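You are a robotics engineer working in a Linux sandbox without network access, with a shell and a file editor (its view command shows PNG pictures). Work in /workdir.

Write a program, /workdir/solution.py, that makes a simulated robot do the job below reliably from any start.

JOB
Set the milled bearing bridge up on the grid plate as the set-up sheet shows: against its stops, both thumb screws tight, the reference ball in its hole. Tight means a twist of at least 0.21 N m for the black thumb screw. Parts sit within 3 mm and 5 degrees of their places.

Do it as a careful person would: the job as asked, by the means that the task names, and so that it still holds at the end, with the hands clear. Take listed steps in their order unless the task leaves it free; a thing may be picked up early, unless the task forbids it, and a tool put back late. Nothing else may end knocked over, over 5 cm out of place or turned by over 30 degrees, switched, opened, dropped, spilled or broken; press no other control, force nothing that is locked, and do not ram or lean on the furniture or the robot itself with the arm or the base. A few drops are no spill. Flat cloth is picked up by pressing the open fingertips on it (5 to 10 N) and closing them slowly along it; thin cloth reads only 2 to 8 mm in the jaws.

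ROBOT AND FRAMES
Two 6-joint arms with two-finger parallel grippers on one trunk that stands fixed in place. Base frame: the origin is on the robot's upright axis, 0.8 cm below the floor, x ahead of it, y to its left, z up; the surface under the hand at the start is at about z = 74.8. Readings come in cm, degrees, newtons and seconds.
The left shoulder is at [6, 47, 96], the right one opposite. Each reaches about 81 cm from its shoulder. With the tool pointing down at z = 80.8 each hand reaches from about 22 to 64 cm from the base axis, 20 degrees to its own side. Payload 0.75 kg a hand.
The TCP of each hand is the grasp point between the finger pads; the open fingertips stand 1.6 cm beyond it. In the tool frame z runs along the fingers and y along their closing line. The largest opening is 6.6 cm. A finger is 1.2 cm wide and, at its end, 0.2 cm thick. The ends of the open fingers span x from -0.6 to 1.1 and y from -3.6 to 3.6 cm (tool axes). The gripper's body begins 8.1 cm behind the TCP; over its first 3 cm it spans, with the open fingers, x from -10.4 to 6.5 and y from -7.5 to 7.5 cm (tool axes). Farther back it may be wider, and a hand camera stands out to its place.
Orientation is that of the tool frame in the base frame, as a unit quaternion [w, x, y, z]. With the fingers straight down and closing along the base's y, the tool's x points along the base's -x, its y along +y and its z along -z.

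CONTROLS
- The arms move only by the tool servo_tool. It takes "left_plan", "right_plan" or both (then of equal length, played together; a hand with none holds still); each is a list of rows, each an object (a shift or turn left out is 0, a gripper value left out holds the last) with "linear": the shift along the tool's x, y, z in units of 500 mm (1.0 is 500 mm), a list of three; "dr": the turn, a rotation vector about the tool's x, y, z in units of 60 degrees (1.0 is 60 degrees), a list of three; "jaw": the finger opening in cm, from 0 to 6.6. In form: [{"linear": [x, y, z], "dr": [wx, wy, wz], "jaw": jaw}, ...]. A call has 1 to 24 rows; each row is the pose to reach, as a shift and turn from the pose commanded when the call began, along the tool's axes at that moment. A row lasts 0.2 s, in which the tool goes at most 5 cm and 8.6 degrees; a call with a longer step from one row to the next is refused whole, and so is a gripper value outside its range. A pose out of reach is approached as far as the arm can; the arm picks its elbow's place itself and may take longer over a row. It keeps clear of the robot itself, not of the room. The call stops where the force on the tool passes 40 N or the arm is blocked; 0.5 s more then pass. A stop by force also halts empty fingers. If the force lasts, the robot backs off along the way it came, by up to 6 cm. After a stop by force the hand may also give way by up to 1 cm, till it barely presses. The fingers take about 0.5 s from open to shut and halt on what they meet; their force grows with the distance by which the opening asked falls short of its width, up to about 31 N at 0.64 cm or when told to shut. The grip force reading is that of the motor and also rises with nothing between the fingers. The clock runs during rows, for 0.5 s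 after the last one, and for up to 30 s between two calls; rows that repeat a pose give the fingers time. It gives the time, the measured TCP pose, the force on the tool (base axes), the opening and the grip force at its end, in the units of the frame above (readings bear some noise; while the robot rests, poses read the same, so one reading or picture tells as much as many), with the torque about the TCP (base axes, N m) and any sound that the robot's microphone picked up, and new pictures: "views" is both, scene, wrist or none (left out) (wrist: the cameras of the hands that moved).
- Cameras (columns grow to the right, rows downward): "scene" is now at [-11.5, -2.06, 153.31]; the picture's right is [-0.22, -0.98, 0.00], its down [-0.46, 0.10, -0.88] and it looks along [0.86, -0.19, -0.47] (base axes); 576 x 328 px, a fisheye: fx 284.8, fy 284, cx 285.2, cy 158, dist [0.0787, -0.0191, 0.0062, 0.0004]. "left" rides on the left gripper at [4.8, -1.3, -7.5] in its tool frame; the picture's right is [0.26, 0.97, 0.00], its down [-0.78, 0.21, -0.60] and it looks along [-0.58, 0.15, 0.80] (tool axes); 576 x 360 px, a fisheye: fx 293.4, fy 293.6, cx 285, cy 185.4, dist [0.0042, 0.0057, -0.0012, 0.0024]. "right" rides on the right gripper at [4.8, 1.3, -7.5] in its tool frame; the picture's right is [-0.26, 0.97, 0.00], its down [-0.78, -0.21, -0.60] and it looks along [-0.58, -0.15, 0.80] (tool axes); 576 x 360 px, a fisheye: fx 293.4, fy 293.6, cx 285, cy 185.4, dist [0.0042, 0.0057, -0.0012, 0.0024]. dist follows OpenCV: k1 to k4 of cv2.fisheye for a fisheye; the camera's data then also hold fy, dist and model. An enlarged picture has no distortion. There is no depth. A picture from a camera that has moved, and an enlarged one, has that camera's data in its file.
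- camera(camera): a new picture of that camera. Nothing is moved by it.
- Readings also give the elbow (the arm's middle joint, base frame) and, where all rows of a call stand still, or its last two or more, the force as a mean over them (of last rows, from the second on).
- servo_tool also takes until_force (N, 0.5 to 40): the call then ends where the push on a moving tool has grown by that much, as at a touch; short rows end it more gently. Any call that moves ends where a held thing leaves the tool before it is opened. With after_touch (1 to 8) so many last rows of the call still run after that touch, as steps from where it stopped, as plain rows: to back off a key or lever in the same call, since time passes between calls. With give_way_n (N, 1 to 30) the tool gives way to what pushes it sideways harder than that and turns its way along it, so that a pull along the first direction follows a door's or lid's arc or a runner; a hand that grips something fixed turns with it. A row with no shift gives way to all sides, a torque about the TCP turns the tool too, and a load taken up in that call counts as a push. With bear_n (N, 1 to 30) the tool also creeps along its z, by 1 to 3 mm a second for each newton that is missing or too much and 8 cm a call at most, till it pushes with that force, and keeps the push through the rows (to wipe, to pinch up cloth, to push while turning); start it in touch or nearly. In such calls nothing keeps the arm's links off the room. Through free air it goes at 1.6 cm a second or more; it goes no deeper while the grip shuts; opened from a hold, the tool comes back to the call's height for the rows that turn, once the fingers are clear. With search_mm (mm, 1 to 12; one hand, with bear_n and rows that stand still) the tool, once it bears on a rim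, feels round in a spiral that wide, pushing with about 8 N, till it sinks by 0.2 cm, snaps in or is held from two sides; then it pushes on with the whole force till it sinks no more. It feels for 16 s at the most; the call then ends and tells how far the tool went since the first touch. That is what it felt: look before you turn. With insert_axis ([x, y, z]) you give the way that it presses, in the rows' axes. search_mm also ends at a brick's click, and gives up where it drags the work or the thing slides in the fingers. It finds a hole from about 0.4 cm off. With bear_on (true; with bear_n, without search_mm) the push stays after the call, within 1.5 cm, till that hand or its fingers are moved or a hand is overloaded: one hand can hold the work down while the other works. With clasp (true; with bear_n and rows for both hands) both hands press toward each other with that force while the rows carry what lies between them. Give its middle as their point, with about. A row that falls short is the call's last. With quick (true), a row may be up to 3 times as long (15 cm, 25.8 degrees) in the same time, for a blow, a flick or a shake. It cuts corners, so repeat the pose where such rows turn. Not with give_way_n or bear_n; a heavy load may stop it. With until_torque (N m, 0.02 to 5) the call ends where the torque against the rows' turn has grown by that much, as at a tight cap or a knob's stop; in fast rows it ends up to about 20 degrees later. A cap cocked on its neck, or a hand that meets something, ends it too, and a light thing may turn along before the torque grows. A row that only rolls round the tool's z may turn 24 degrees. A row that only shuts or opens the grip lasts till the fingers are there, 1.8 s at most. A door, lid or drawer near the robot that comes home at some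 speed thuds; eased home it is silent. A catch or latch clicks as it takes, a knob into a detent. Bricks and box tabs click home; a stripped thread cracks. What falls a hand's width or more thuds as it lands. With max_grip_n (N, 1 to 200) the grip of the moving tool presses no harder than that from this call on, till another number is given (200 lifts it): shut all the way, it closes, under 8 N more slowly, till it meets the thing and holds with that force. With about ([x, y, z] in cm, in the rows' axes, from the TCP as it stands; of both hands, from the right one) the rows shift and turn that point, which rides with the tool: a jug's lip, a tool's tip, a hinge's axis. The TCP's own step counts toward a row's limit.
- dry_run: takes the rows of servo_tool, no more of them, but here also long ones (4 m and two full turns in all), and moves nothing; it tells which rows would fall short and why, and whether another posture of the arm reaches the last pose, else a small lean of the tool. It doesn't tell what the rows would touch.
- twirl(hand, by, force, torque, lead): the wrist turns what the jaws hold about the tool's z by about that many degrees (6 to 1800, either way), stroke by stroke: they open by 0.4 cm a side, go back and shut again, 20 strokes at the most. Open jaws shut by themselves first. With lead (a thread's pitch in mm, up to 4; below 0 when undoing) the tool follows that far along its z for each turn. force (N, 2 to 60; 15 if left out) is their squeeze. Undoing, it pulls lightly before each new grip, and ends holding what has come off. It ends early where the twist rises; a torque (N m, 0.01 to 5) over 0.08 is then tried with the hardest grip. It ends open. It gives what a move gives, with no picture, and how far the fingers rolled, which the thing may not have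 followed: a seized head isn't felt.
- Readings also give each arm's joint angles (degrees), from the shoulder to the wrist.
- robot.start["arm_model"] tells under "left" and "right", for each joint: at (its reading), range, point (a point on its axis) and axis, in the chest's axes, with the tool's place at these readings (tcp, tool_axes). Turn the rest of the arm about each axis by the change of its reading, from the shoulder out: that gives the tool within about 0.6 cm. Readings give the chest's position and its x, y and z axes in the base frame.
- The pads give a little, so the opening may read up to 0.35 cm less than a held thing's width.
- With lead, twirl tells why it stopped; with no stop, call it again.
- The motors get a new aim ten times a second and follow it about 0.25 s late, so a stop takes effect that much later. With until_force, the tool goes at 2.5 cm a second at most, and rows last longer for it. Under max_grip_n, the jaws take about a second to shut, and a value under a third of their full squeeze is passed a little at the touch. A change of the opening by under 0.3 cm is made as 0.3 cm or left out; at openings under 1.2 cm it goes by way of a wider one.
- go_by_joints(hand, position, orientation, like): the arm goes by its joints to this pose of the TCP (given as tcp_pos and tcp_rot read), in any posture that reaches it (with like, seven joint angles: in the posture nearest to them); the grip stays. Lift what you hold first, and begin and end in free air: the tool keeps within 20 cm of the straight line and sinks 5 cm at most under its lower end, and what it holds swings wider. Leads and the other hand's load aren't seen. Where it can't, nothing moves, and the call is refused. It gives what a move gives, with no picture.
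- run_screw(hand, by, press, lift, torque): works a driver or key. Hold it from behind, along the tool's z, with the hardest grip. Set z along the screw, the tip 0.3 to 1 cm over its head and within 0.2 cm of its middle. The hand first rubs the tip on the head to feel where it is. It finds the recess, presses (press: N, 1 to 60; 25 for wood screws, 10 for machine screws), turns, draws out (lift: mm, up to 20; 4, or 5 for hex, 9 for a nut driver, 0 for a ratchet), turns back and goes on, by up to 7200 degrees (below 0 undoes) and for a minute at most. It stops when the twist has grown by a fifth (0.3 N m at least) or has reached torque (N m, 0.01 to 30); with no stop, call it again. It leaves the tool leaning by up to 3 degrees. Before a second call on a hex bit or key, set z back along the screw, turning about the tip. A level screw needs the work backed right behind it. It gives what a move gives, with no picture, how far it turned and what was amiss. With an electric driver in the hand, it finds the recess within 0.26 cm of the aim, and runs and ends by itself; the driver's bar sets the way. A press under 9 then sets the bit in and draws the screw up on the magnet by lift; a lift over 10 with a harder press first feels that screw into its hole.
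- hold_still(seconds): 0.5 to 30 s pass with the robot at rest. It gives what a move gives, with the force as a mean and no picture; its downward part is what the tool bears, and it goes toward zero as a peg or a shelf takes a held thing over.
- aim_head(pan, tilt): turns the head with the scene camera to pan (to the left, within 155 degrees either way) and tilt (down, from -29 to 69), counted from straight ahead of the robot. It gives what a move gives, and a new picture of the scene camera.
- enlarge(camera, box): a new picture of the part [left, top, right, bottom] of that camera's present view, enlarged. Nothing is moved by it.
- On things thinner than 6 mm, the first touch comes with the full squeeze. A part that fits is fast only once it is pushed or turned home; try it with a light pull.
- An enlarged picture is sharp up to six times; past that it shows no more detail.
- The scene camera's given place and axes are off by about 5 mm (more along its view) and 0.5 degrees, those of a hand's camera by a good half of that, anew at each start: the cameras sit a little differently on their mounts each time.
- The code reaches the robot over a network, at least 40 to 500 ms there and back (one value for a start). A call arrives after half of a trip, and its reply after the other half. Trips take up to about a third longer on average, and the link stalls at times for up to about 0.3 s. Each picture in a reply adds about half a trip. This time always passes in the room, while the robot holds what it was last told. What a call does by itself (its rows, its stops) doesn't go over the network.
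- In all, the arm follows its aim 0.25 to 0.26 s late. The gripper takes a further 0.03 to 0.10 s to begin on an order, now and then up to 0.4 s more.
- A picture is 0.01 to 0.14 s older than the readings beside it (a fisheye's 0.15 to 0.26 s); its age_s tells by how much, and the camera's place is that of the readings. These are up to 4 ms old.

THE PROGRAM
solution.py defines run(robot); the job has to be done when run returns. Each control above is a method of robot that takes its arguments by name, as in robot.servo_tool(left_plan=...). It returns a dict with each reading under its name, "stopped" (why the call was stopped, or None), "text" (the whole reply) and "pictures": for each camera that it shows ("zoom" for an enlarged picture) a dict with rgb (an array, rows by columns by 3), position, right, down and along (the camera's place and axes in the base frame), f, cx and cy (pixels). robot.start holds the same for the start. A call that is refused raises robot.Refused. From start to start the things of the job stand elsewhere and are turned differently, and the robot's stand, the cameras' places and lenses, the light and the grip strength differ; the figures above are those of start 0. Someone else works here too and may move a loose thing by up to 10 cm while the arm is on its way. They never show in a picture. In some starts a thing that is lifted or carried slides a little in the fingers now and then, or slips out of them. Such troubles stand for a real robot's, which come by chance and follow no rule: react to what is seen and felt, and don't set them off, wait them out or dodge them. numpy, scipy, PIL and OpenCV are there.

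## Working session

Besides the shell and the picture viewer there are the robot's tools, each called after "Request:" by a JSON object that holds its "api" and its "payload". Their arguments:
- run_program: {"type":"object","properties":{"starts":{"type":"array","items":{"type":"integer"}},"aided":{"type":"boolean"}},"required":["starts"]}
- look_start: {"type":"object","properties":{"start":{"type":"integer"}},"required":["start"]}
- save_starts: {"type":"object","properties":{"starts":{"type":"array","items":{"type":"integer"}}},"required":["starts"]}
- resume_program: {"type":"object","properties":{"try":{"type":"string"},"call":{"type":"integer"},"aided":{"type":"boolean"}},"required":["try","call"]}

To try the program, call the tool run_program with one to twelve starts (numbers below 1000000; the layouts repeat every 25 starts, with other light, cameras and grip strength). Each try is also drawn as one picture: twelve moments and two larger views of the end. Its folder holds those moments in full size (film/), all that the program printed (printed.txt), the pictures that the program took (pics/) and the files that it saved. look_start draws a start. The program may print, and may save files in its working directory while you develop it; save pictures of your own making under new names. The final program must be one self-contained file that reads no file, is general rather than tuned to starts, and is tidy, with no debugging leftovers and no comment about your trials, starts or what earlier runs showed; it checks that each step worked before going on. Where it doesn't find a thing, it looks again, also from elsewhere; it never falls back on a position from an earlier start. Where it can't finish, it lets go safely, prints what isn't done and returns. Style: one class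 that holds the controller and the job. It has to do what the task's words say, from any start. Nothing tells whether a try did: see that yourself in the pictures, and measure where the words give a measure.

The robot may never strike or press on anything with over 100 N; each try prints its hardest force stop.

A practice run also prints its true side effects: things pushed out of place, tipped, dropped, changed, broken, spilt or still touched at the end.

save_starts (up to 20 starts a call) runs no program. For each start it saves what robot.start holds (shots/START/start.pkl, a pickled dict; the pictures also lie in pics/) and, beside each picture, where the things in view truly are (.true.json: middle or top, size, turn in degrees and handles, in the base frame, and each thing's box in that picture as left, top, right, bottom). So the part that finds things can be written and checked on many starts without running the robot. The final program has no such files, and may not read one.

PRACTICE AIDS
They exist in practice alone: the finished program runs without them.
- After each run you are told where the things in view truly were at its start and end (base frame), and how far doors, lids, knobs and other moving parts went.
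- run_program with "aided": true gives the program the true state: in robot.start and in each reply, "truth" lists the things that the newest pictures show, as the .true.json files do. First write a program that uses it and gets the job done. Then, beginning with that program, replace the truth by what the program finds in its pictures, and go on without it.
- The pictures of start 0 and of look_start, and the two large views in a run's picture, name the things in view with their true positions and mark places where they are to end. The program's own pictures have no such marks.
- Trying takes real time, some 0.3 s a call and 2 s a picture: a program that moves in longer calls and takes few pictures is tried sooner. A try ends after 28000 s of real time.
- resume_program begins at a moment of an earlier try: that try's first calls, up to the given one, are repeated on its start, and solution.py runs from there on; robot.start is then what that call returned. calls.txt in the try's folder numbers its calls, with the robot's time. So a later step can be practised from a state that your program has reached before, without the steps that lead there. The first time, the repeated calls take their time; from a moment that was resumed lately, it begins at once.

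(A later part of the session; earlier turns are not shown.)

```bash
cd /workdir; cat dev/src/30_vision* dev/src/40_fit* dev/src/45_grips*
```

```text
# ---------------------------------------------------------------- pictures

def picture(data):
    """A picture with its lens; `given` is the camera's pose in the base frame as the robot tells it."""
    U, _, V = np.linalg.svd(np.array([data["right"], data["down"], data["along"]]).T)
    return Record(rgb=np.asarray(data["rgb"], np.float32), given=frame(data["position"], U @ V), pose=None,
                  focal=np.array([data["f"], data.get("fy", data["f"])]),
                  centre=np.array([data["cx"], data["cy"]]),
                  fisheye=np.array(data["dist"]) if data.get("model") == "fisheye" else None, screens=[])


def swell(shot, angle):
    return 1 + sum(k * angle ** (2 * n + 2) for n, k in enumerate(shot.fisheye))


def pixels(shot, points, pose=None):
    P = at(inverse(shot.pose if pose is None else pose), points)
    if shot.fisheye is None:
        return shot.centre + shot.focal * P[..., :2] / np.maximum(P[..., 2:], 1e-3)
    angle = np.arctan2(length(P[..., :2]), P[..., 2])
    return shot.centre + shot.focal * unit(P[..., :2]) * (angle * swell(shot, angle))[..., None]


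def rays(shot, spots):
    flat = (np.asarray(spots, float) - shot.centre) / shot.focal
    if shot.fisheye is None:
        angle = np.arctan(length(flat))
    else:
        angle = length(flat)
        for _ in range(8):
            angle = length(flat) / swell(shot, angle)
    return np.concatenate([unit(flat) * np.sin(angle)[..., None], np.cos(angle)[..., None]], -1) @ shot.pose[:3, :3].T


def on_level(shot, spots, height):
    """Where the rays through these pixels meet the level plane at that height."""
    way, eye = rays(shot, spots), shot.pose[:3, 3]
    return eye + way * (height - eye[2]) / way[..., 2:]


def inside(shot, spots, border=0):
    return ((spots >= border) & (spots <= np.array(shot.rgb.shape[1::-1]) - 1 - border)).all(-1)


def sample(image, spots):
    spots = spots.astype(np.float32)
    return cv2.remap(image, spots[..., 0], spots[..., 1], cv2.INTER_LINEAR, borderMode=cv2.BORDER_REPLICATE)


def plate_guesses(shot, height):
    """Poses, in the frame of the picture's pose, of dark patches of the plate's size, the likeliest first."""
    grey = np.log(shot.rgb.mean(2) + 10)
    steps = np.arange(-110.0, 111)
    level = np.stack(np.meshgrid(steps, steps, [height]), -1)[:, :, 0]
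    found = []
    for yaw in range(0, 180, 5):
        points = level @ rot("z", yaw).T
        spots = pixels(shot, points)
        top = sample(grey, spots)
        within, ends, flanks = (cv2.blur(top, size) for size in ((23, 15), (2, 15), (23, 2)))
        around = np.min([np.roll(ends, 16, 1), np.roll(ends, -16, 1), np.roll(flanks, 11, 0), np.roll(flanks, -11, 0)], 0)
        contrast = around - within - np.sqrt(np.abs(cv2.blur(top * top, (23, 15)) - within**2))
        peaks = (contrast == cv2.dilate(contrast, np.ones((21, 21)))) & (contrast > 0)
        peaks &= inside(shot, spots, 15) & (length(points[..., :2]) < 95)
        found += [(merit, place, yaw) for merit, place in zip(contrast[peaks], points[peaks])]
    guesses = []
    for _, place, yaw in sorted(found, key=lambda entry: -entry[0]):
        if all(length(place - other[:3, 3]) > 10 for other in guesses):
            guesses.append(frame(place, rot("z", yaw if rot("z", yaw)[:, 1] @ place > 0 else yaw + 180)))
    return guesses


def dark_spots(shot):
    """Middles and areas of the small patches that are much darker than all round them."""
    grey = cv2.GaussianBlur(shot.rgb.mean(2), (0, 0), 0.7)
    ground = cv2.morphologyEx(cv2.morphologyEx(grey, cv2.MORPH_OPEN, np.ones((7, 7))), cv2.MORPH_CLOSE, np.ones((45, 45)))
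    depth = np.clip((0.62 - grey / (ground + 1)) / 0.3, 0, 1)
    count, labels, stats, _ = cv2.connectedComponentsWithStats((depth > 0).astype(np.uint8))
    rows, columns = np.indices(grey.shape)
    area, across, down = (np.bincount(labels.ravel(), (depth * w).ravel(), count) for w in (1, columns, rows))
    whole = inside(shot, stats[:, :2], 1) & inside(shot, stats[:, :2] + stats[:, 2:4] - 1, 1)
    keep = whole & (area > 4) & (area < 3000)
    return np.c_[across, down][keep] / area[keep, None], area[keep]


def grid_view(shot, pose):
    """For a camera at this pose: the point that each hole's dark part centres on, and its area in pixels."""
    away = GRID - pose[:3, 3]
    steep = np.maximum(-away[:, 2], 1e-3) / length(away[:, :2])
    level = unit(away * [1, 1, 0])
    near, far = np.minimum(CHAMFER / steep, CHAMFER), CHAMFER / steep
    points = GRID - level * ((near + far) / 2)[:, None]
    spots = pixels(shot, points, pose)
    a = pixels(shot, points + level * np.maximum(BORE + (near - far) / 2, 0)[:, None], pose) - spots
    b = pixels(shot, points + np.cross(level, [0, 0, BORE]), pose) - spots
    area = np.pi * np.abs(a[:, 0] * b[:, 1] - a[:, 1] * b[:, 0])
    return points, spots, np.where((steep > 0.27) & inside(shot, spots, 3), area, 0)


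def match_grid(shot, spots, areas, pose, tolerances):
    """Refines a camera pose on the plate's holes. Gives the pose, how sure it is, and the holes matched."""
    if len(spots) < 4:
        return None
    for tolerance in tolerances:
        points, expected, area = grid_view(shot, pose)
        apart = length(expected[:, None] - spots)
        misfit = np.abs(np.sqrt(areas) - np.sqrt(area)[:, None]) > 1.2 + (0.08 + 0.02 * tolerance) * np.sqrt(areas)
        apart[misfit | (area[:, None] < 8)] = np.inf
        partner = apart.argmin(1)
        used = (apart.min(1) < tolerance) & (apart.argmin(0)[partner] == np.arange(len(GRID)))
        if used.sum() < 4:
            return None
        fit = least_squares(lambda x: np.r_[(pixels(shot, points[used], pose @ nudge(x)) - spots[partner[used]]).ravel(),
                                            0.2 * x], np.zeros(6), loss="soft_l1", f_scale=0.4)
        pose = pose @ nudge(fit.x)
    error = np.sqrt(np.mean(fit.fun[:-6] ** 2))
    return Record(pose=pose, used=used, error=error, spread=inverse(fit.jac.T @ fit.jac) * max(error, 0.25) ** 2)


def search_grid(shot, pose, pivot, shift, swing):
    """Matches the grid from many guesses round a rough camera pose and gives the match with the most holes."""
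    spots, areas = dark_spots(shot)
    random = np.random.default_rng(0)
    best = None
    for k in range(60):
        guess = frame(pivot) @ nudge(random.normal(size=6) * np.r_[shift, swing] * min(k / 8, 1)) @ frame(-pivot) @ pose
        match = match_grid(shot, spots, areas, guess, (16, 9, 5, 2))
        if match and (best is None or match.used.sum() - 4 * match.error > best.used.sum() - 4 * best.error):
            best = match
            if best.used.sum() >= 37:
                break
    return best


# ---------------------------------------------------------------- fitting shapes to pictures

def colours_of(rgb):
    """Masks of the pixels that have no particular colour, or one of COLOURS."""
    some = rgb[::8, ::8].reshape(-1, 3) + 1
    cast = some[some.min(1) > 0.65 * some.max(1)].sum(0) + 1000
    even = cv2.GaussianBlur(rgb, (0, 0), 1.0) * (cast.mean() / cast / 255)
    hue, richness, light = cv2.split(cv2.cvtColor(even, cv2.COLOR_RGB2HSV))
    return np.array([np.zeros(hue.shape, bool),
                     (np.abs(wrap(hue - 212)) < 30) & (richness > 0.3) & (light > 0.13),
                     (np.abs(wrap(hue - 358)) < 28) & (richness > 0.36) & (light > 0.1),
                     (np.abs(wrap(hue - 45)) < 18) & (richness > 0.45) & (light > 0.12),
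                     light < 0.33])


def edge_map(shot):
    """For eight directions, each pixel's distance from the nearest edge that runs that way; and the colour masks."""
    if not hasattr(shot, "cache"):
        smooth = cv2.GaussianBlur(np.sqrt(shot.rgb + 12), (0, 0), 1.1) * 40
        gx, gy = cv2.Sobel(smooth, cv2.CV_32F, 1, 0), cv2.Sobel(smooth, cv2.CV_32F, 0, 1)
        noise = max(np.median(np.hypot(gx, gy)), 7)
        edges = cv2.Canny(gx.astype(np.int16), gy.astype(np.int16), 2.5 * noise, 4.2 * noise, L2gradient=True) > 0
        twice = np.degrees(np.arctan2(2 * (gx * gy).sum(2), (gx * gx - gy * gy).sum(2)))
        apart = [cv2.distanceTransform((~(edges & (np.abs(wrap(twice - 45 * k)) < 42))).astype(np.uint8), cv2.DIST_L2, 3)
                 for k in range(8)]
        shot.cache = np.array(apart), colours_of(shot.rgb)
    return shot.cache


def trace(thing, shot, screens, count=260, border=4):
    """The part of a thing's outline that the picture should show."""
    eye = shot.pose[:3, 3]
    points, along, out, colours = outline(thing, eye, count)
    R = thing.pose[:3, :3]
    points, along, out = at(thing.pose, points), along @ R.T, out @ R.T
    spots = pixels(shot, points)
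    run = pixels(shot, points + 0.01 * along) - spots
    normals = unit(run)[:, ::-1] * [1, -1]
    outward = np.sign(((pixels(shot, points + 0.01 * out) - spots) * normals).sum(1))
    scale = shot.focal[0] / length(points - eye)
    keep = (inside(shot, spots, border) & (length(run) > 0.003 * scale) & ~hidden_by([thing], eye, points, -0.012)
            & ~hidden_by([*screens, *shot.screens], eye, points, 0.06))
    return Record(shot=shot, points=points[keep], spots=spots[keep], normals=normals[keep], scale=scale[keep],
                  outward=outward[keep], colours=(colours * (outward != 0))[keep],
                  bins=np.round(bearing(normals[keep]) / 22.5).astype(int) % 8)


def agreement(line, spots, slack):
    """How well an outline, moved to these pixels, lies on the picture's edges and round its colour (0 to 1)."""
    apart, masks = edge_map(line.shot)

    def lookup(stack, layer, where):
        column, row = np.moveaxis(np.clip(where + 0.5, 0, np.array(stack.shape[:0:-1]) - 1).astype(int), -1, 0)
        return stack[layer, row, column]

    edges = np.exp(-0.5 * (lookup(apart, line.bins, spots) / slack) ** 2).mean(-1)
    tinted = line.colours > 0
    if tinted.sum() < 5:
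        return edges
    within = (spots - line.normals * (0.2 * line.scale * line.outward)[:, None])[..., tinted, :]
    return edges * np.clip(0.15 + 1.3 * lookup(masks, line.colours[tinted], within).mean(-1), 0, 1)


def sightings(form, stances, shot, wanted):
    """The likeliest poses of a thing in the picture. Each of the stances may be shifted sideways to wanted places."""
    colour = form.solids[0].colour
    apart, masks = edge_map(shot)
    telling = cv2.erode(masks[colour].astype(np.uint8), np.ones((3, 3))) if colour else (apart.min(0) < 1).astype(np.uint8)
    tile = int(min(0.22 * shot.focal[0], 192))
    spots = np.argwhere(cv2.dilate(telling, np.ones((41, 41)))[::4, ::4])[:, ::-1] * 4
    tiles = spots // tile @ [1, 100]
    found = []
    for stance, ground in stances:
        middle = at(stance, form.middle)
        places = on_level(shot, spots, middle[2])
        fitting = wanted(places, ground) & (rays(shot, spots)[:, 2] < -0.3)
        for number in np.unique(tiles[fitting]):
            members = np.flatnonzero(fitting & (tiles == number))
            centre = places[members].mean(0)
            line = trace(body(form, frame(centre - middle) @ stance), shot, [body(GROUND, frame([0, 0, ground]))], 90, -999)
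            if len(line.spots) >= 30:
                moved = line.spots + (spots[members] - pixels(shot, centre))[:, None]
                merit = agreement(line, moved, 2 + 0.015 * np.ptp(line.spots, axis=0).max())
                for _ in range(3):
                    place = places[members[merit.argmax()]]
                    found.append((merit.max(), frame(place - middle) @ stance, ground))
                    merit[length(places[members] - place) < 2] = 0
    return sorted(found, key=lambda entry: -entry[0])


def edge_offsets(line, reach):
    """How far across the outline the picture's edge lies at each point, in pixels, and whether there is one."""
    steps = np.arange(-reach - 1.5, reach + 1.6, 0.5)
    across = line.spots[:, None] + steps[:, None] * line.normals[:, None]
    along = line.normals[:, None, ::-1] * [1, -1]
    profile = np.mean([sample(line.shot.rgb, across + k * along) for k in (-2, -1, 0, 1, 2)], 0)
    slope = length(profile[:, 4:] + profile[:, 3:-1] - profile[:, 1:-3] - profile[:, :-4])
    before, here, after, steps = slope[:, :-2], slope[:, 1:-1], slope[:, 2:], steps[3:-3]
    merit = np.sqrt(here) * (here >= before) * (here > after) * (here > 12) * np.exp(-(steps / reach) ** 2)
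    best = np.arange(len(merit)), merit.argmax(1)
    bend = np.minimum(before[best] - 2 * here[best] + after[best], -1e-6)
    return steps[best[1]] + np.clip(0.25 * (before[best] - after[best]) / bend, -0.5, 0.5), merit[best] > 0


def fit_body(thing, shots, doubt, screens=(), pivot=None):
    """Fits a thing's outline to the pictures.

    doubt is how far it may be off: along and about the axes of pivot, a frame fixed to the thing.
    Gives the pose, and how well the pictures confirm it (0 to 1).
    """
    doubt = np.array(doubt, float)
    pivot = np.eye(4) if pivot is None else pivot
    random = np.random.default_rng(0)

    def posed(x):
        return thing.pose @ pivot @ nudge(x[:6] * doubt) @ inverse(pivot)

    def traces(x):
        pose = posed(x)
        lines = [trace(body(thing.shape, pose), shot, screens) for shot in shots]
        lines = [line for line in lines if len(line.spots) >= 12]
        for line in lines:
            moved = [at(posed(x + step) @ inverse(pose), line.points) for step in 0.01 * np.eye(7)[:6]]
            line.slopes = (pixels(line.shot, np.array(moved)) - line.spots) / 0.01
        return lines

    x, cloud = np.zeros(7), np.eye(6)
    for stage in range(5):
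        lines = traces(x)
        if not lines:
            return Record(pose=thing.pose, merit=0.0)
        tries = random.multivariate_normal(np.zeros(6), cloud, 2500 if stage == 0 else 800)
        merit = -0.004 * ((x[:6] + tries) ** 2).sum(1)
        for line in lines:
            moves = np.tensordot(tries, line.slopes, 1)
            merit += agreement(line, line.spots + moves, max(0.25 * moves.std(), 1.2)) / len(lines)
        best = tries[np.argsort(-merit)[:25]]
        x[:6] += best[0]
        cloud = 0.5 * (best - best[0]).T @ (best - best[0]) / len(best)
    for reach in (5, 3, 2, 2):
        lines = traces(x) or lines
        offsets, found = (np.concatenate(part) for part in zip(*(edge_offsets(line, reach) for line in lines)))
        J = np.concatenate([np.c_[(line.slopes * line.normals).sum(2).T, 0.006 * line.scale * line.outward] for line in lines])
        noise = np.concatenate([0.4 + 0.008 * line.scale for line in lines])
        step = np.zeros(7)
        for width in np.linspace(reach, 1.2, 5):
            weight = found / (1 + ((offsets - J @ step) / (width * noise)) ** 2) ** 2 / (2.5 * noise) ** 2
            step = np.linalg.solve(J.T * weight @ J + np.eye(7), J.T * weight @ offsets - x)
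        x += step
    lines = traces(x) or lines
    merit = np.mean([agreement(line, line.spots, 1.2 + 0.015 * line.scale) * min(len(line.spots) / 50, 1) for line in lines])
    return Record(pose=posed(x), merit=merit)


# ---------------------------------------------------------------- the set-up sheet, and ways to hold and rest the parts

SHEET = ([("support", hole, frame(HOLES[hole])) for hole in ("C3", "F3", "D2")]
         + [("pin", hole, frame(HOLES[hole])) for hole in ("C4", "F4", "B2")]
         + [("bridge", "the stops", frame([-0.05, -0.5, 2]))]
         + [("clamp", hole, frame(HOLES[hole], rot("z", yaw))) for hole, yaw in (("A3", 0), ("H3", 180))]
         + [("screw", hole, frame(HOLES[hole] + [0, 0, 4.2])) for hole in ("B3", "G3")]
         + [("ball", "H5", frame(HOLES["H5"]))])
PITCH, THREAD = 0.125, 0.5          # the thumb screws' pitch, and how far they go in by turning
TWIST = 0.22                        # N m that a tight thumb screw has to withstand
BRIDGE_WEIGHT = 1.6                 # N
RACKED = ("support", "pin", "ball")

# Where a part is held: the point, the hand's heading, how far the fingertips pass the point, and the width there.
HOLDS = {"support": [((0, 0, 1.45), 0, 0.9, 1.6)],
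         "pin": [((0, 0, 2.9), 0, 1.3, 1.2)],
         "ball": [((0, 0, 4.7), 0, 1.4, 2.4)],
         "screw": [((0, 0, 1.6), 0, 0.9, 2.8)],
         "bridge": [((2.07, 0, 2.6), heading, 1.0, 4.4) for heading in range(0, 360, 10)],
         "clamp": [((1.2, 0, 3.8), 0, 1.1, 2.0), ((1.2, 0, 3.8), 180, 1.1, 2.0),
                   ((2.25, 0, 4.0), 90, 0.45, 6.3), ((2.25, 0, 4.0), 270, 0.45, 6.3)]}
# Roll and pitch in which a part lies still on a flat top.
RESTS = {"support": [(0, 90), (0, 180)], "pin": [(0, 90)], "ball": [(0, 84.6)], "screw": [(0, 79.3), (0, 180)],
         "bridge": [(0, 0)], "clamp": [(90, 0), (-90, 0), (0, 39), (0, -90), (0, 180)]}
# Height of a part's origin in its holder, and in a spare hole of the plate.
STORED = {"support": -0.3, "pin": -0.3, "ball": -0.3, "clamp": -0.3, "screw": 3.4, "bridge": BENCH}
PLUGGED = {"support": 0, "pin": 0, "ball": 0, "clamp": 0, "screw": 3.3}
TIPS = np.array([0.28, 0, 1.6])     # between the fingertips, in the tool's frame


def hand_balls(gap):
    """Balls (x, y, z and radius, in the tool's frame) that stand for the hand at this opening."""
    blade = [(x, gap / 2 + y, 1.6 - back, 0) for back in (0, 0.7, 1.5, 2.5, 3.7, 5.2, 6.8)
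             for x in np.linspace(-0.22 - 0.4 * back, 0.78 + 0.19 * back, 2 if back < 1 else 3)
             for y in (0.1 * back, min(0.15 + 0.45 * back, 2.75))]
    housing = [(-0.2, 1.5, -9, 1.9), (-0.2, 4, -9, 1.9), (-0.2, 6.2, -9, 2.0), (5.3, 1.4, -8.25, 1.7),
               (-9.6, 1, -11.3, 2.4), (0, 1.5, -14, 2.4), (0, 1.5, -19, 2.4)]
    half = np.array(blade + housing)
    return np.vstack([half, half * [1, -1, 1, 1]])


def clearance(bodies, tools, balls):
    return (distance_to(bodies, at(tools, balls[..., :3])) - balls[..., 3]).min(-1)


def grip_at(pose, width, cost, play=1.4):
    """A grip: the tool's pose in the part's frame, the part's width there, and how awkward it is."""
    opening = min(width + play, OPEN)
    return Record(pose=pose, width=width, opening=opening, balls=hand_balls(opening), cost=cost + (opening == OPEN))


def grips_for(kind):
    grips = []
    for (point, heading, reach, width), tilt, side, shallow in product(
            HOLDS[kind], (5, 18, 30, 38, 45, 52, 58, 90, 110, 128, 140), (1, -1), (False, True)):
        pose = frame(point, pointing(heading, side * tilt)) @ frame([0, 0, 0.25 if shallow else reach] - TIPS)
        if clearance([body(SHAPES[kind])], pose, hand_balls(width + 0.3)) > 0.06:
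            grips.append(grip_at(pose, width, min((tilt - 22) ** 2 / 700, 2) + 2 * shallow + (side < 0)))
    return grips


def rests(kind, ground, step):
    """The poses, at all yaws, in which a part may lie at the origin of a top at that height."""
    form = SHAPES[kind]
    turns = [rot("z", yaw) @ rot("y", pitch) @ rot("x", roll)
             for roll, pitch in RESTS[kind] for yaw in range(0, 1 if pitch == 180 and kind in ROUND else 360, step)]
    return [frame([*-(R @ form.middle)[:2], ground - (form.corners @ R[2]).min()], R) for R in turns]


def holder(kind, poses):
    """The holder of the parts that are stored at these poses."""
    pose = poses[0] if kind == "clamp" else frame(poses[0][:3, 3])
    places = at(inverse(pose), np.array(poses)[:, :3, 3])
    xs, ys, _ = zip(places.min(0) - 2.7, places.max(0) + 2.7)
    if kind == "clamp":
        return body(shape(box((xs[0], 7.2), ys, (-3, 0)), box((4.2, 5.55), (ys[0] + 1, ys[1] - 1), (0, 3.2))), pose)
    return body(shape(box(xs, ys, (-7, 0))), pose)


def alike(kind, pose):
    """The poses of a part that cannot be told from this one."""
    return pose @ frame(R=rot("z", np.arange(0, 360 if kind in ROUND else 1, 10)))


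def stop_gaps(goal, pose):
    """How far the bridge at this pose stays off each of the pins that it touches at its goal."""
    points = np.array([[-6.85, -2.5, 0.6], [-4.45, 2.9, 0.6], [4.55, 2.9, 0.6]])
    return ((at(inverse(goal) @ pose, points) - points) * [[1, 0, 0], [0, -1, 0], [0, -1, 0]]).sum(1)


def pivot_of(thing, axes=np.eye(3)):
    """A frame at the thing's middle with these axes, given in the thing's frame."""
    return frame(thing.shape.middle, thing.pose[:3, :3].T @ axes)
```

```bash
cd /workdir; cat dev/src/50_control* dev/src/60_see*
```

```text
# ---------------------------------------------------------------- the controller and the job

class SetUp:
    """The controller and the job. A step that does not work raises RuntimeError and is tried again."""

    def __init__(self, robot):
        self.robot = robot
        self.arms = [Record(name=name, side=side, root=np.eye(4), offset=np.zeros(6), flex=np.zeros(6), fix=np.eye(4),
                            shoulder=np.add(robot.start["chest position"], robot.start["arm_model"][name]["point"][1]),
                            lens=picture(robot.start["pictures"][name]), views=[],
                            aim=None, jaw=OPEN, wide=OPEN, load=None, parked=False)
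                     for name, side in (("left", 1), ("right", -1))]
        self.note(robot.start)
        for arm in self.arms:
            arm.mount = arm.told_mount = inverse(arm.told) @ arm.lens.given
        self.rest = FOLDED              # how an arm waits
        self.base = None                # the robot's base frame
        self.scene = None               # the head camera's view
        self.fixed = [body(PLATE), body(GROUND, frame([0, 0, BENCH]))]
        self.fences = [body(GROUND, frame([0, 8.5, BENCH], rot("x", 63)))]      # the sheets that stand behind the plate
        self.parts = [Record(kind=kind, shape=SHAPES[kind], grips=grips_for(kind),
                             pose=None, home=None, last=None, in_hand=None, goal=None, done=False)
                      for kind, _, _ in SHEET]

    # ------------------------------------------------------------ readings

    def call(self, control, **arguments):
        try:
            reply = getattr(self.robot, control)(**arguments)
        except self.robot.Refused as refusal:
            raise RuntimeError(f"{control} was refused: {refusal}") from refusal
        self.note(reply)
        return reply

    def note(self, reply):
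        for arm in self.arms:
            if f"{arm.name}_tcp_pos" in reply:
                w, *xyz = reply[f"{arm.name}_tcp_rot"]
                arm.told = frame(reply[f"{arm.name}_tcp_pos"], Rotation.from_quat([*xyz, w]).as_matrix())
                arm.q = backward(frame(-arm.shoulder) @ arm.told)
                arm.gap = reply[f"{arm.name}_finger_gap"]
                arm.wrench = np.r_[reply[f"{arm.name}_wrist_force"], reply[f"{arm.name}_ft_torque"]]

    def tool(self, arm, q=None):
        """Where the tool truly is when the joints read q."""
        q = arm.q if q is None else q
        return arm.fix @ arm.root @ forward(q + arm.offset + arm.flex * weight_torques(q))

    def joints(self, arm, T):
        """What the joints read when the tool truly is at T."""
        q = backward(inverse(arm.fix @ arm.root) @ T) - arm.offset
        return q - arm.flex * weight_torques(q)

    # ------------------------------------------------------------ moving

    def jump(self, arm, q):
        """Sends the arm to the aim q by an absolute order, so that its aim is known afterwards."""
        T = frame(arm.shoulder) @ forward(q)
        like = np.insert(q * [-arm.side, 1, 1, -arm.side, 1, -arm.side], 2, 0)
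        self.call("go_by_joints", hand=arm.name, position=T[:3, 3].tolist(), like=like.tolist(),
                  orientation=np.roll(Rotation.from_matrix(T[:3, :3]).as_quat(), 1).tolist())
        arm.aim = np.array(q, float)

    def steady(self, arm):
        """Makes the arm's aim known again after a stop."""
        self.jump(arm, arm.q - trailing(weight_torques(arm.q), 0))

    def play(self, arm, rows, **options):
        """Runs rows of joint aims and jaw openings. Tells whether the twist ended them."""
        steps, last = [], arm.aim
        for aim, jaw in rows:
            aim = np.clip(aim, LOWEST_AIM, HIGHEST_AIM)
            step = inverse(forward(last)) @ forward(aim)
            count = int(max(length(step[:3, 3]) / 4.5, length(turn_vector(step[:3, :3])) / 7.5)) + 1
            steps += [(last + (aim - last) * (k + 1) / count, jaw) for k in range(count)]
            last = aim
        arm.parked = False
        for first in range(0, len(steps), 24):
            part = steps[first:first + 24]
            moves = inverse(forward(arm.aim)) @ forward(np.array([aim for aim, _ in part]))
            plan = [{"linear": (T[:3, 3] / 50).tolist(), "dr": (turn_vector(T[:3, :3]) / 60).tolist(), "jaw": float(jaw)}
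                    for T, (_, jaw) in zip(moves, part)]
            reply = self.call("servo_tool", **{f"{arm.name}_plan": plan}, **options)
            arm.aim, arm.jaw = part[-1]
            if reply["stopped"]:
                for each in self.arms:
                    each.aim = each.q
                if "until_torque" not in options:
                    raise RuntimeError(f"the {arm.name} arm was stopped: {reply['stopped']}")
                return True
        return False

    def aims(self, arm, path):
        weight = BRIDGE_WEIGHT if arm.load and arm.load.kind == "bridge" else 0
        return list(aims_along(arm.q, path) + yielding(np.vstack([arm.q, path]), [0, 0, weight]))

    def drive(self, arm, path, jaw=None):
        self.play(arm, [(aim, arm.jaw if jaw is None else jaw) for aim in self.aims(arm, path)])

    def line(self, arm, *poses, pace=0.6):
        """Joint angles that lead the tool straight from each pose to the next, by about pace cm a row."""
        legs = [between(A, B, pace, 4 * pace) for A, B in zip(poses, poses[1:]) if not np.allclose(A, B)]
        return self.joints(arm, np.concatenate([*legs, poses[-1][None]]))

    def glide(self, arm, *poses, pace=0.6):
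        self.drive(arm, self.line(arm, self.tool(arm), *poses, pace=pace))

    def jaws(self, arm, jaw, **options):
        self.play(arm, [(arm.aim, jaw)] * 2, **options)

    def bodies(self, without):
        return self.fixed + [part for part in self.parts if part.pose is not None and part is not without]

    def travel(self, arm, T, jaw=None):
        """Goes up, across and down to T, no higher than it takes to clear everything."""
        for other in self.arms:
            if other is not arm:
                self.park(other)
        here, balls = self.tool(arm), hand_balls(max(arm.gap, jaw or 0))
        if arm.load:
            balls = np.vstack([balls, np.pad(at(arm.load.in_hand, arm.load.shape.skin), ((0, 0), (0, 1)))])
        for level in min(here[2, 3], T[2, 3]) + np.arange(0, 16, 1.5):
            A, B = (raised(X, max(level - X[2, 3], 0)) for X in (here, T))
            start, end = self.joints(arm, A), self.joints(arm, B)
            if clearance(self.bodies(None) + self.fences, self.tool(arm, np.linspace(start, end, 40)), balls).min() > 1.3:
                break
        self.drive(arm, np.vstack([self.line(arm, here, A, pace=1.2), sweep(start, end), self.line(arm, B, T, pace=1.2)]), jaw)

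    def settle(self, arm, T, point, slack, height=0.7, way=UP):
        """Comes down to T; where that point of the tool ends beside the way through its place, it tries again."""
        aimed = T
        for attempt in range(6):
            self.glide(arm, raised(aimed, height), aimed, pace=0.5)
            miss = at(T, point) - at(self.tool(arm), point)
            aside = miss - way * miss[2] / way[2]
            if max(abs(T[:3, 1] @ aside) / slack, length(aside) / max(slack, 0.12)) < 1 + attempt / 5:
                break
            aimed = frame(miss / (attempt + 1.7)) @ aimed

    def sink(self, arm, height, push=0.0, short=0.65):
        """Goes on straight down till the TCP is at that height, and presses for a moment with that force."""
        here = self.tool(arm)
        path = self.line(arm, here, raised(here, height - here[2, 3]), pace=0.35)
        aims = self.aims(arm, path)
        if push:
            aims[-1:-1] = [aims[-2] + yielding(path[-1], -push * part * UP) for part in (0.5, 1, 1, 1, 0.3)]
        self.play(arm, [(aim, arm.jaw) for aim in aims])
        if self.tool(arm)[2, 3] > height + short:
            raise RuntimeError(f"the {arm.name} hand did not get down")

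    def dip(self, arm, angle):
        """Lowers the arm by the shoulder alone: joints that stick and slip in turn would make the tool waver."""
        path = arm.q + SHOULDER * angle * np.vstack([eased(4), 1])
        self.play(arm, [(np.where(SHOULDER, aim, arm.aim), arm.jaw) for aim in self.aims(arm, path)])

    def rise(self, arm):
        here = self.tool(arm)
        if arm.views and here[2, 3] < 13:
            self.glide(arm, raised(here, 14 - here[2, 3]), pace=1.0)

    def park(self, arm):
        if not arm.parked:
            self.rise(arm)
            rest = self.rest * [arm.side, 1, 1, 1, 1, 1]
            for q in np.linspace(arm.q, rest, int(abs(rest[0] - arm.q[0]) / 80) + 2)[1:]:
                self.jump(arm, q)
            arm.parked, arm.fix = True, np.eye(4)

    # ------------------------------------------------------------ looking

    def snap(self, arm):
        shot = picture(self.call("camera", camera=arm.name)["pictures"][arm.name])
        shot.camera, shot.pose, shot.screens = arm.name, self.tool(arm) @ arm.mount, [fingers(arm.gap, self.tool(arm))]
        return shot

    def view(self, arm):
        """The hand camera's present view, without a new picture."""
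        return Record(**dict(vars(arm.lens), camera=arm.name, given=arm.told @ arm.told_mount,
                             pose=self.tool(arm) @ arm.mount, screens=[fingers(arm.gap, self.tool(arm))]))

    def zoom(self, view, points, border=8):
        """An enlarged picture of the part of this view that shows the points."""
        spots = pixels(view, points)
        size = np.array(view.rgb.shape[1::-1])
        side = int(np.clip(np.ptp(spots, axis=0).max() + 2 * border, 96, size[1]))
        corner = np.clip((spots.min(0) + spots.max(0) - side) / 2, 0, size - side).astype(int)
        reply = self.call("enlarge", camera=view.camera, box=[*corner.tolist(), *(corner + side).tolist()])
        shot = picture(reply["pictures"]["zoom"])
        shot.camera, shot.screens = view.camera, view.screens
        shot.pose = view.pose @ frame(R=view.given[:3, :3].T @ shot.given[:3, :3])
        return shot

    def turn_head(self, pan, tilt):
        shot = picture(self.call("aim_head", pan=float(pan), tilt=float(tilt))["pictures"]["scene"])
        shot.camera, shot.pose = "scene", shot.given
        return shot

    def find_plate(self):
        """Finds the grid plate with the head's camera, and a way for the arms to wait that leaves it in view."""
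        for (tilt, rest), pan in product(((52, FOLDED), (48, SWUNG_BACK), (44, FOLDED)), (0, -45, 45, -80, 80)):
            if pan == 0:
                self.rest = rest
                for arm in self.arms:
                    arm.parked = False
                    self.park(arm)
            view = self.turn_head(pan, tilt)
            guesses = plate_guesses(view, 76)
            for plate in [T for T in guesses if abs(bearing(T[:3, 3] - view.given[:3, 3]) - pan) < 27][:2]:
                view.pose = inverse(plate) @ view.given
                shot = self.zoom(view, GRID)
                match = search_grid(shot, shot.pose, np.zeros(3), [1.2, 1.8, 0.5], [0.3, 0.3, 3])
                if match and match.used.sum() >= 36:
                    view.pose = match.pose @ inverse(shot.pose) @ view.pose
                    plate = view.given @ inverse(view.pose)
                    self.scene, self.base = view, inverse(frame(plate[:3, 3], rot("z", bearing(plate[:3, 0]))))
                    self.fences.append(body(shape(box((-40, 19), (-63, 63), (78.5, 85))), self.base))     # the robot's deck
                    return
        raise RuntimeError("the grid plate was not found")

    def vantage(self, arm, point, swerve, tilt, roll, distance):
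        """A pose of the tool from which the hand's camera sees the point, or None."""
        R = pointing(bearing(point - arm.root[:3, 3]) + swerve, tilt) @ rot("z", roll)
        T = frame(point - at(frame(R=R) @ arm.mount, [0, -0.12 * distance, distance]), R)
        T[2, 3] = max(T[2, 3], 11)
        for _ in range(12):
            if comfort(self.joints(arm, T)) > 0 and clearance(self.fences, T, hand_balls(OPEN)) > 1:
                return T
            T[:2, 3] += 1.5 * unit(arm.root[:2, 3] - T[:2, 3])
        return None

    def calibrate(self, arm):
        """Fits the arm's stand, its joints' errors and its camera's seat to all its views of the grid."""
        q = np.array([view.q for view in arm.views])
        seen = inverse(np.array([view.pose for view in arm.views]))
        floor = np.diag([0.015] * 3 + [0.05] * 3) ** 2
        weights = inverse(np.linalg.cholesky(np.array([view.spread + floor for view in arm.views])))
        doubt = np.r_[0.8, 0.8, 0.8, 0.1, 0.1, 0.6, 1, 1, 1, 3, 3, 3, 0, 0.05, 0.05, 0.2, 0.2, 0, [0.3] * 6]

        def misfit(x):
            stand, arm.offset, arm.flex, seat = (x * doubt).reshape(4, 6)
            arm.root, arm.mount = nudge(stand) @ self.base @ frame(arm.shoulder), arm.told_mount @ nudge(seat)
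            return np.r_[(weights @ six(seen @ self.tool(arm, q) @ arm.mount)[..., None]).ravel(), x]

        misfit(least_squares(misfit, np.zeros(24)).x)

    def learn_arm(self, arm):
        """Looks at the empty plate from several sides to learn where this hand truly goes."""
        arm.root = self.base @ frame(arm.shoulder)
        if length(arm.root[:2, 3]) > 92:
            return
        for way in ((0, 10, 0, 24), (35, 12, 0, 25), (-35, 12, 0, 25), (0, 22, 0, 36),
                    (0, 15, 45, 24), (0, 15, -45, 24), (0, 30, 0, 15)):
            T = self.vantage(arm, np.zeros(3), *way)
            if T is None:
                continue
            self.travel(arm, T, OPEN)
            shot = self.snap(arm)
            doubt = 0.4 if arm.views else 1
            match = search_grid(shot, shot.pose, self.tool(arm)[:3, 3], [0.6 * doubt] * 3, [2.5 * doubt] * 3)
            if match and match.used.sum() >= 18:
                match.q = arm.q
                arm.views.append(match)
                self.calibrate(arm)

    def hands(self):
        return [arm for arm in self.arms if len(arm.views) >= 4]

    def check_grid(self, arm):
        """Corrects the hand's place by the holes that it sees from where it is, and gives that picture."""
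        shot = self.snap(arm)
        match = match_grid(shot, *dark_spots(shot), shot.pose, (8, 4, 2))
        if match and match.used.sum() >= 6 and match.error < 0.6:
            doubt = np.diag([0.1] * 3 + [0.2] * 3) ** 2
            pose = shot.pose @ nudge(doubt @ inverse(doubt + 2 * match.spread) @ six(inverse(shot.pose) @ match.pose))
            arm.fix, shot.pose = pose @ inverse(shot.pose) @ arm.fix, pose
        return shot

    def vacant(self, part, pose):
        """Whether no other part of the same kind is known to be at that pose."""
        return all(length(at(pose, part.shape.middle) - at(other.pose, part.shape.middle)) > 1.2 for other in self.parts
                   if other.kind == part.kind and other.pose is not None and other is not part)

    def look_at(self, arm, part, pose, doubt, pivot, sure=0.42):
        """The pose, near the expected one, in which the hand's camera shows the part; None if it does not."""
        shot = self.zoom(self.view(arm), at(pose, part.shape.skin), 8 + 40 * max(doubt[:3]))
        best = None
        for width in (1, 2.5, 1.5):
            fit = fit_body(body(part.shape, best.pose if width == 1.5 else pose), [shot], width * np.array(doubt),
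                           self.bodies(part), pivot)
            if best is None or fit.merit > best.merit + 0.02:
                best = fit
            if best.merit > 0.68:
                break
        return best.pose if best.merit > sure and self.vacant(part, best.pose) else None

    def spot(self, arm, part, doubt):
        """Measures where a part rests."""
        part.last = part.pose
        part.pose = self.look_at(arm, part, part.pose, [doubt, doubt, 0.15, 1.5, 1.5, 3], pivot_of(part))
        if part.pose is None:
            raise RuntimeError(f"the {part.kind} is not where it was expected")

    def spot_in_hand(self, arm, part):
        """Measures how a part sits in the fingers."""
        pose = self.look_at(arm, part, self.tool(arm) @ part.in_hand, [0.18, 0.08, 0.18, 1.5, 5, 1.5],
                            inverse(part.in_hand) @ frame(TIPS / 2))
        if pose is None:
            raise RuntimeError(f"the {part.kind} is not seen in the fingers")
        part.in_hand = inverse(self.tool(arm)) @ pose

    def hover(self, point, distance, tilts):
        """Brings the nearest hand that can see the point over it, and gives that arm; None if neither can."""
        for arm, tilt in product(sorted(self.hands(), key=lambda arm: length(arm.root[:3, 3] - point)), tilts):
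            T = self.vantage(arm, point, 0, tilt, 0, distance)
            if T is not None:
                self.travel(arm, T, OPEN)
                return arm
        return None

    def overview(self, points):
        """An enlarged picture from the head's camera, with the arms out of its way."""
        for arm in self.arms:
            self.park(arm)
        return self.zoom(self.scene, points)

    def survey(self, near):
        """Pictures of the bench, nearest to that place first: from the head's camera, then from the hands'."""
        def places(us, vs):
            return sorted((np.array([u, v, 0.0]) for u in us for v in vs), key=lambda place: length(place - near))

        for place in places((-27, 0, 27), (-8,)) + places((-36, -12, 12, 36), (-24,)) + places((-50, -14, 14, 50), (-2,)):
            yield self.overview([place])
        for place in places((-30, -10, 10, 30), (-18, 2)):
            arm = self.hover(place, 24, (-10, -30, -50))
            if arm:
                yield self.snap(arm)

    def candidates(self, shot, part, count):
        """Poses in which the picture shows a part like this one that is not known yet, the surest first.

        A part that has not been seen so far is looked for in its holder, a lost one in any pose.
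        """
        kind, form, lost = part.kind, part.shape, part.last is not None
        heights = {(STORED[kind], STORED[kind])}
        if lost:
            heights |= {(part.goal[2, 3], 0), (PLUGGED.get(kind, 0), 0)}
        stances = [(frame([0, 0, height], rot("z", yaw)), ground)
                   for height, ground in heights for yaw in range(0, 1 if kind in ROUND else 360, 10)]
        if lost:
            for ground in (BENCH, 0, 3.2):
                stances += [(pose, ground) for pose in rests(kind, ground, 10)]
                stances.append((frame((ground - form.corners[:, 2].min()) * UP), ground))
            stances += [(frame((PLUGGED.get(kind, 1) + 0.7) * UP, rot("z", yaw) @ rot("y", tilt) @ rot("z", -yaw)), 0)
                        for yaw in range(0, 360, 30) for tilt in (10, 22)]

        def wanted(places, ground):
            beside = distance_to([self.fixed[0], *self.fixed[2:]], places * [1, 1, 0] - [0, 0, 1.5])
            return (places[:, 1] < 8.5 + 6 * lost) & ((not lost) | (beside > -1 if ground == BENCH else beside < 1))

        def apart(A, B):
            return length(at(A, form.skin) - at(B, form.skin)).max()

        known = [other for other in self.parts if other.pose is not None]
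        doubt = [0.3, 0.3, 0.3, 6, 6, 6] if lost else [0.25, 0.25, 0.05, 0, 0, 5]
        tried, fits = [], []
        for merit, pose, ground in sightings(form, stances, shot, wanted):
            if merit < 0.5 or len(tried) > count + 3:
                break
            if all(apart(pose, other) > 2.5 for other in tried) and distance_to(known, at(pose, form.middle)) > 0.8:
                tried.append(pose)
                thing = body(form, pose)
                fits.append(fit_body(thing, [shot], doubt, [body(GROUND, frame([0, 0, ground])), *known], pivot_of(thing)))
        return [fit.pose for fit in sorted(fits, key=lambda fit: -fit.merit) if fit.merit > 0.57]

    def confirm(self, part, shot):
        """Measures a part that was sighted in this picture from close by, and forgets it if it is not there."""
        arm = self.hover(at(part.pose, part.shape.middle), 19, (15, 30, -15, -40))
        part.pose = arm and self.look_at(arm, part, part.pose, [0.3, 0.3, 0.8, 5, 5, 5],
                                         pivot_of(part, shot.pose[:3, :3]), 0.5)

    def find(self, parts):
        """Looks for these parts till all are found or there is nowhere left to look from."""
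        for shot in self.survey(np.zeros(3) if parts[0].last is None else parts[0].last[:3, 3]):
            for kind in SHAPES:
                missing = [part for part in parts if part.kind == kind and part.pose is None]
                for pose in self.candidates(shot, missing[0], len(missing)) if missing else ():
                    if missing and self.vacant(missing[0], pose):
                        missing[0].pose = pose
                        if missing[0].last is not None:
                            self.confirm(missing[0], shot)
                        missing = [part for part in missing if part.pose is None]
            if all(part.pose is not None for part in parts):
                return
        for part in parts:
            if part.pose is None and part.last is None:
                part.last = np.eye(4)

    def review(self, parts):
        """Measures parts on the plate with the head's camera. One that it does not show there is lost."""
        shot = self.overview(GRID)
        for part in parts:
            fit = fit_body(part, [shot], [0.15, 0.15, 0.03, 1, 1, 2], self.bodies(part), pivot_of(part))
            part.last, part.pose = part.pose, fit.pose if fit.merit > 0.4 else None
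```

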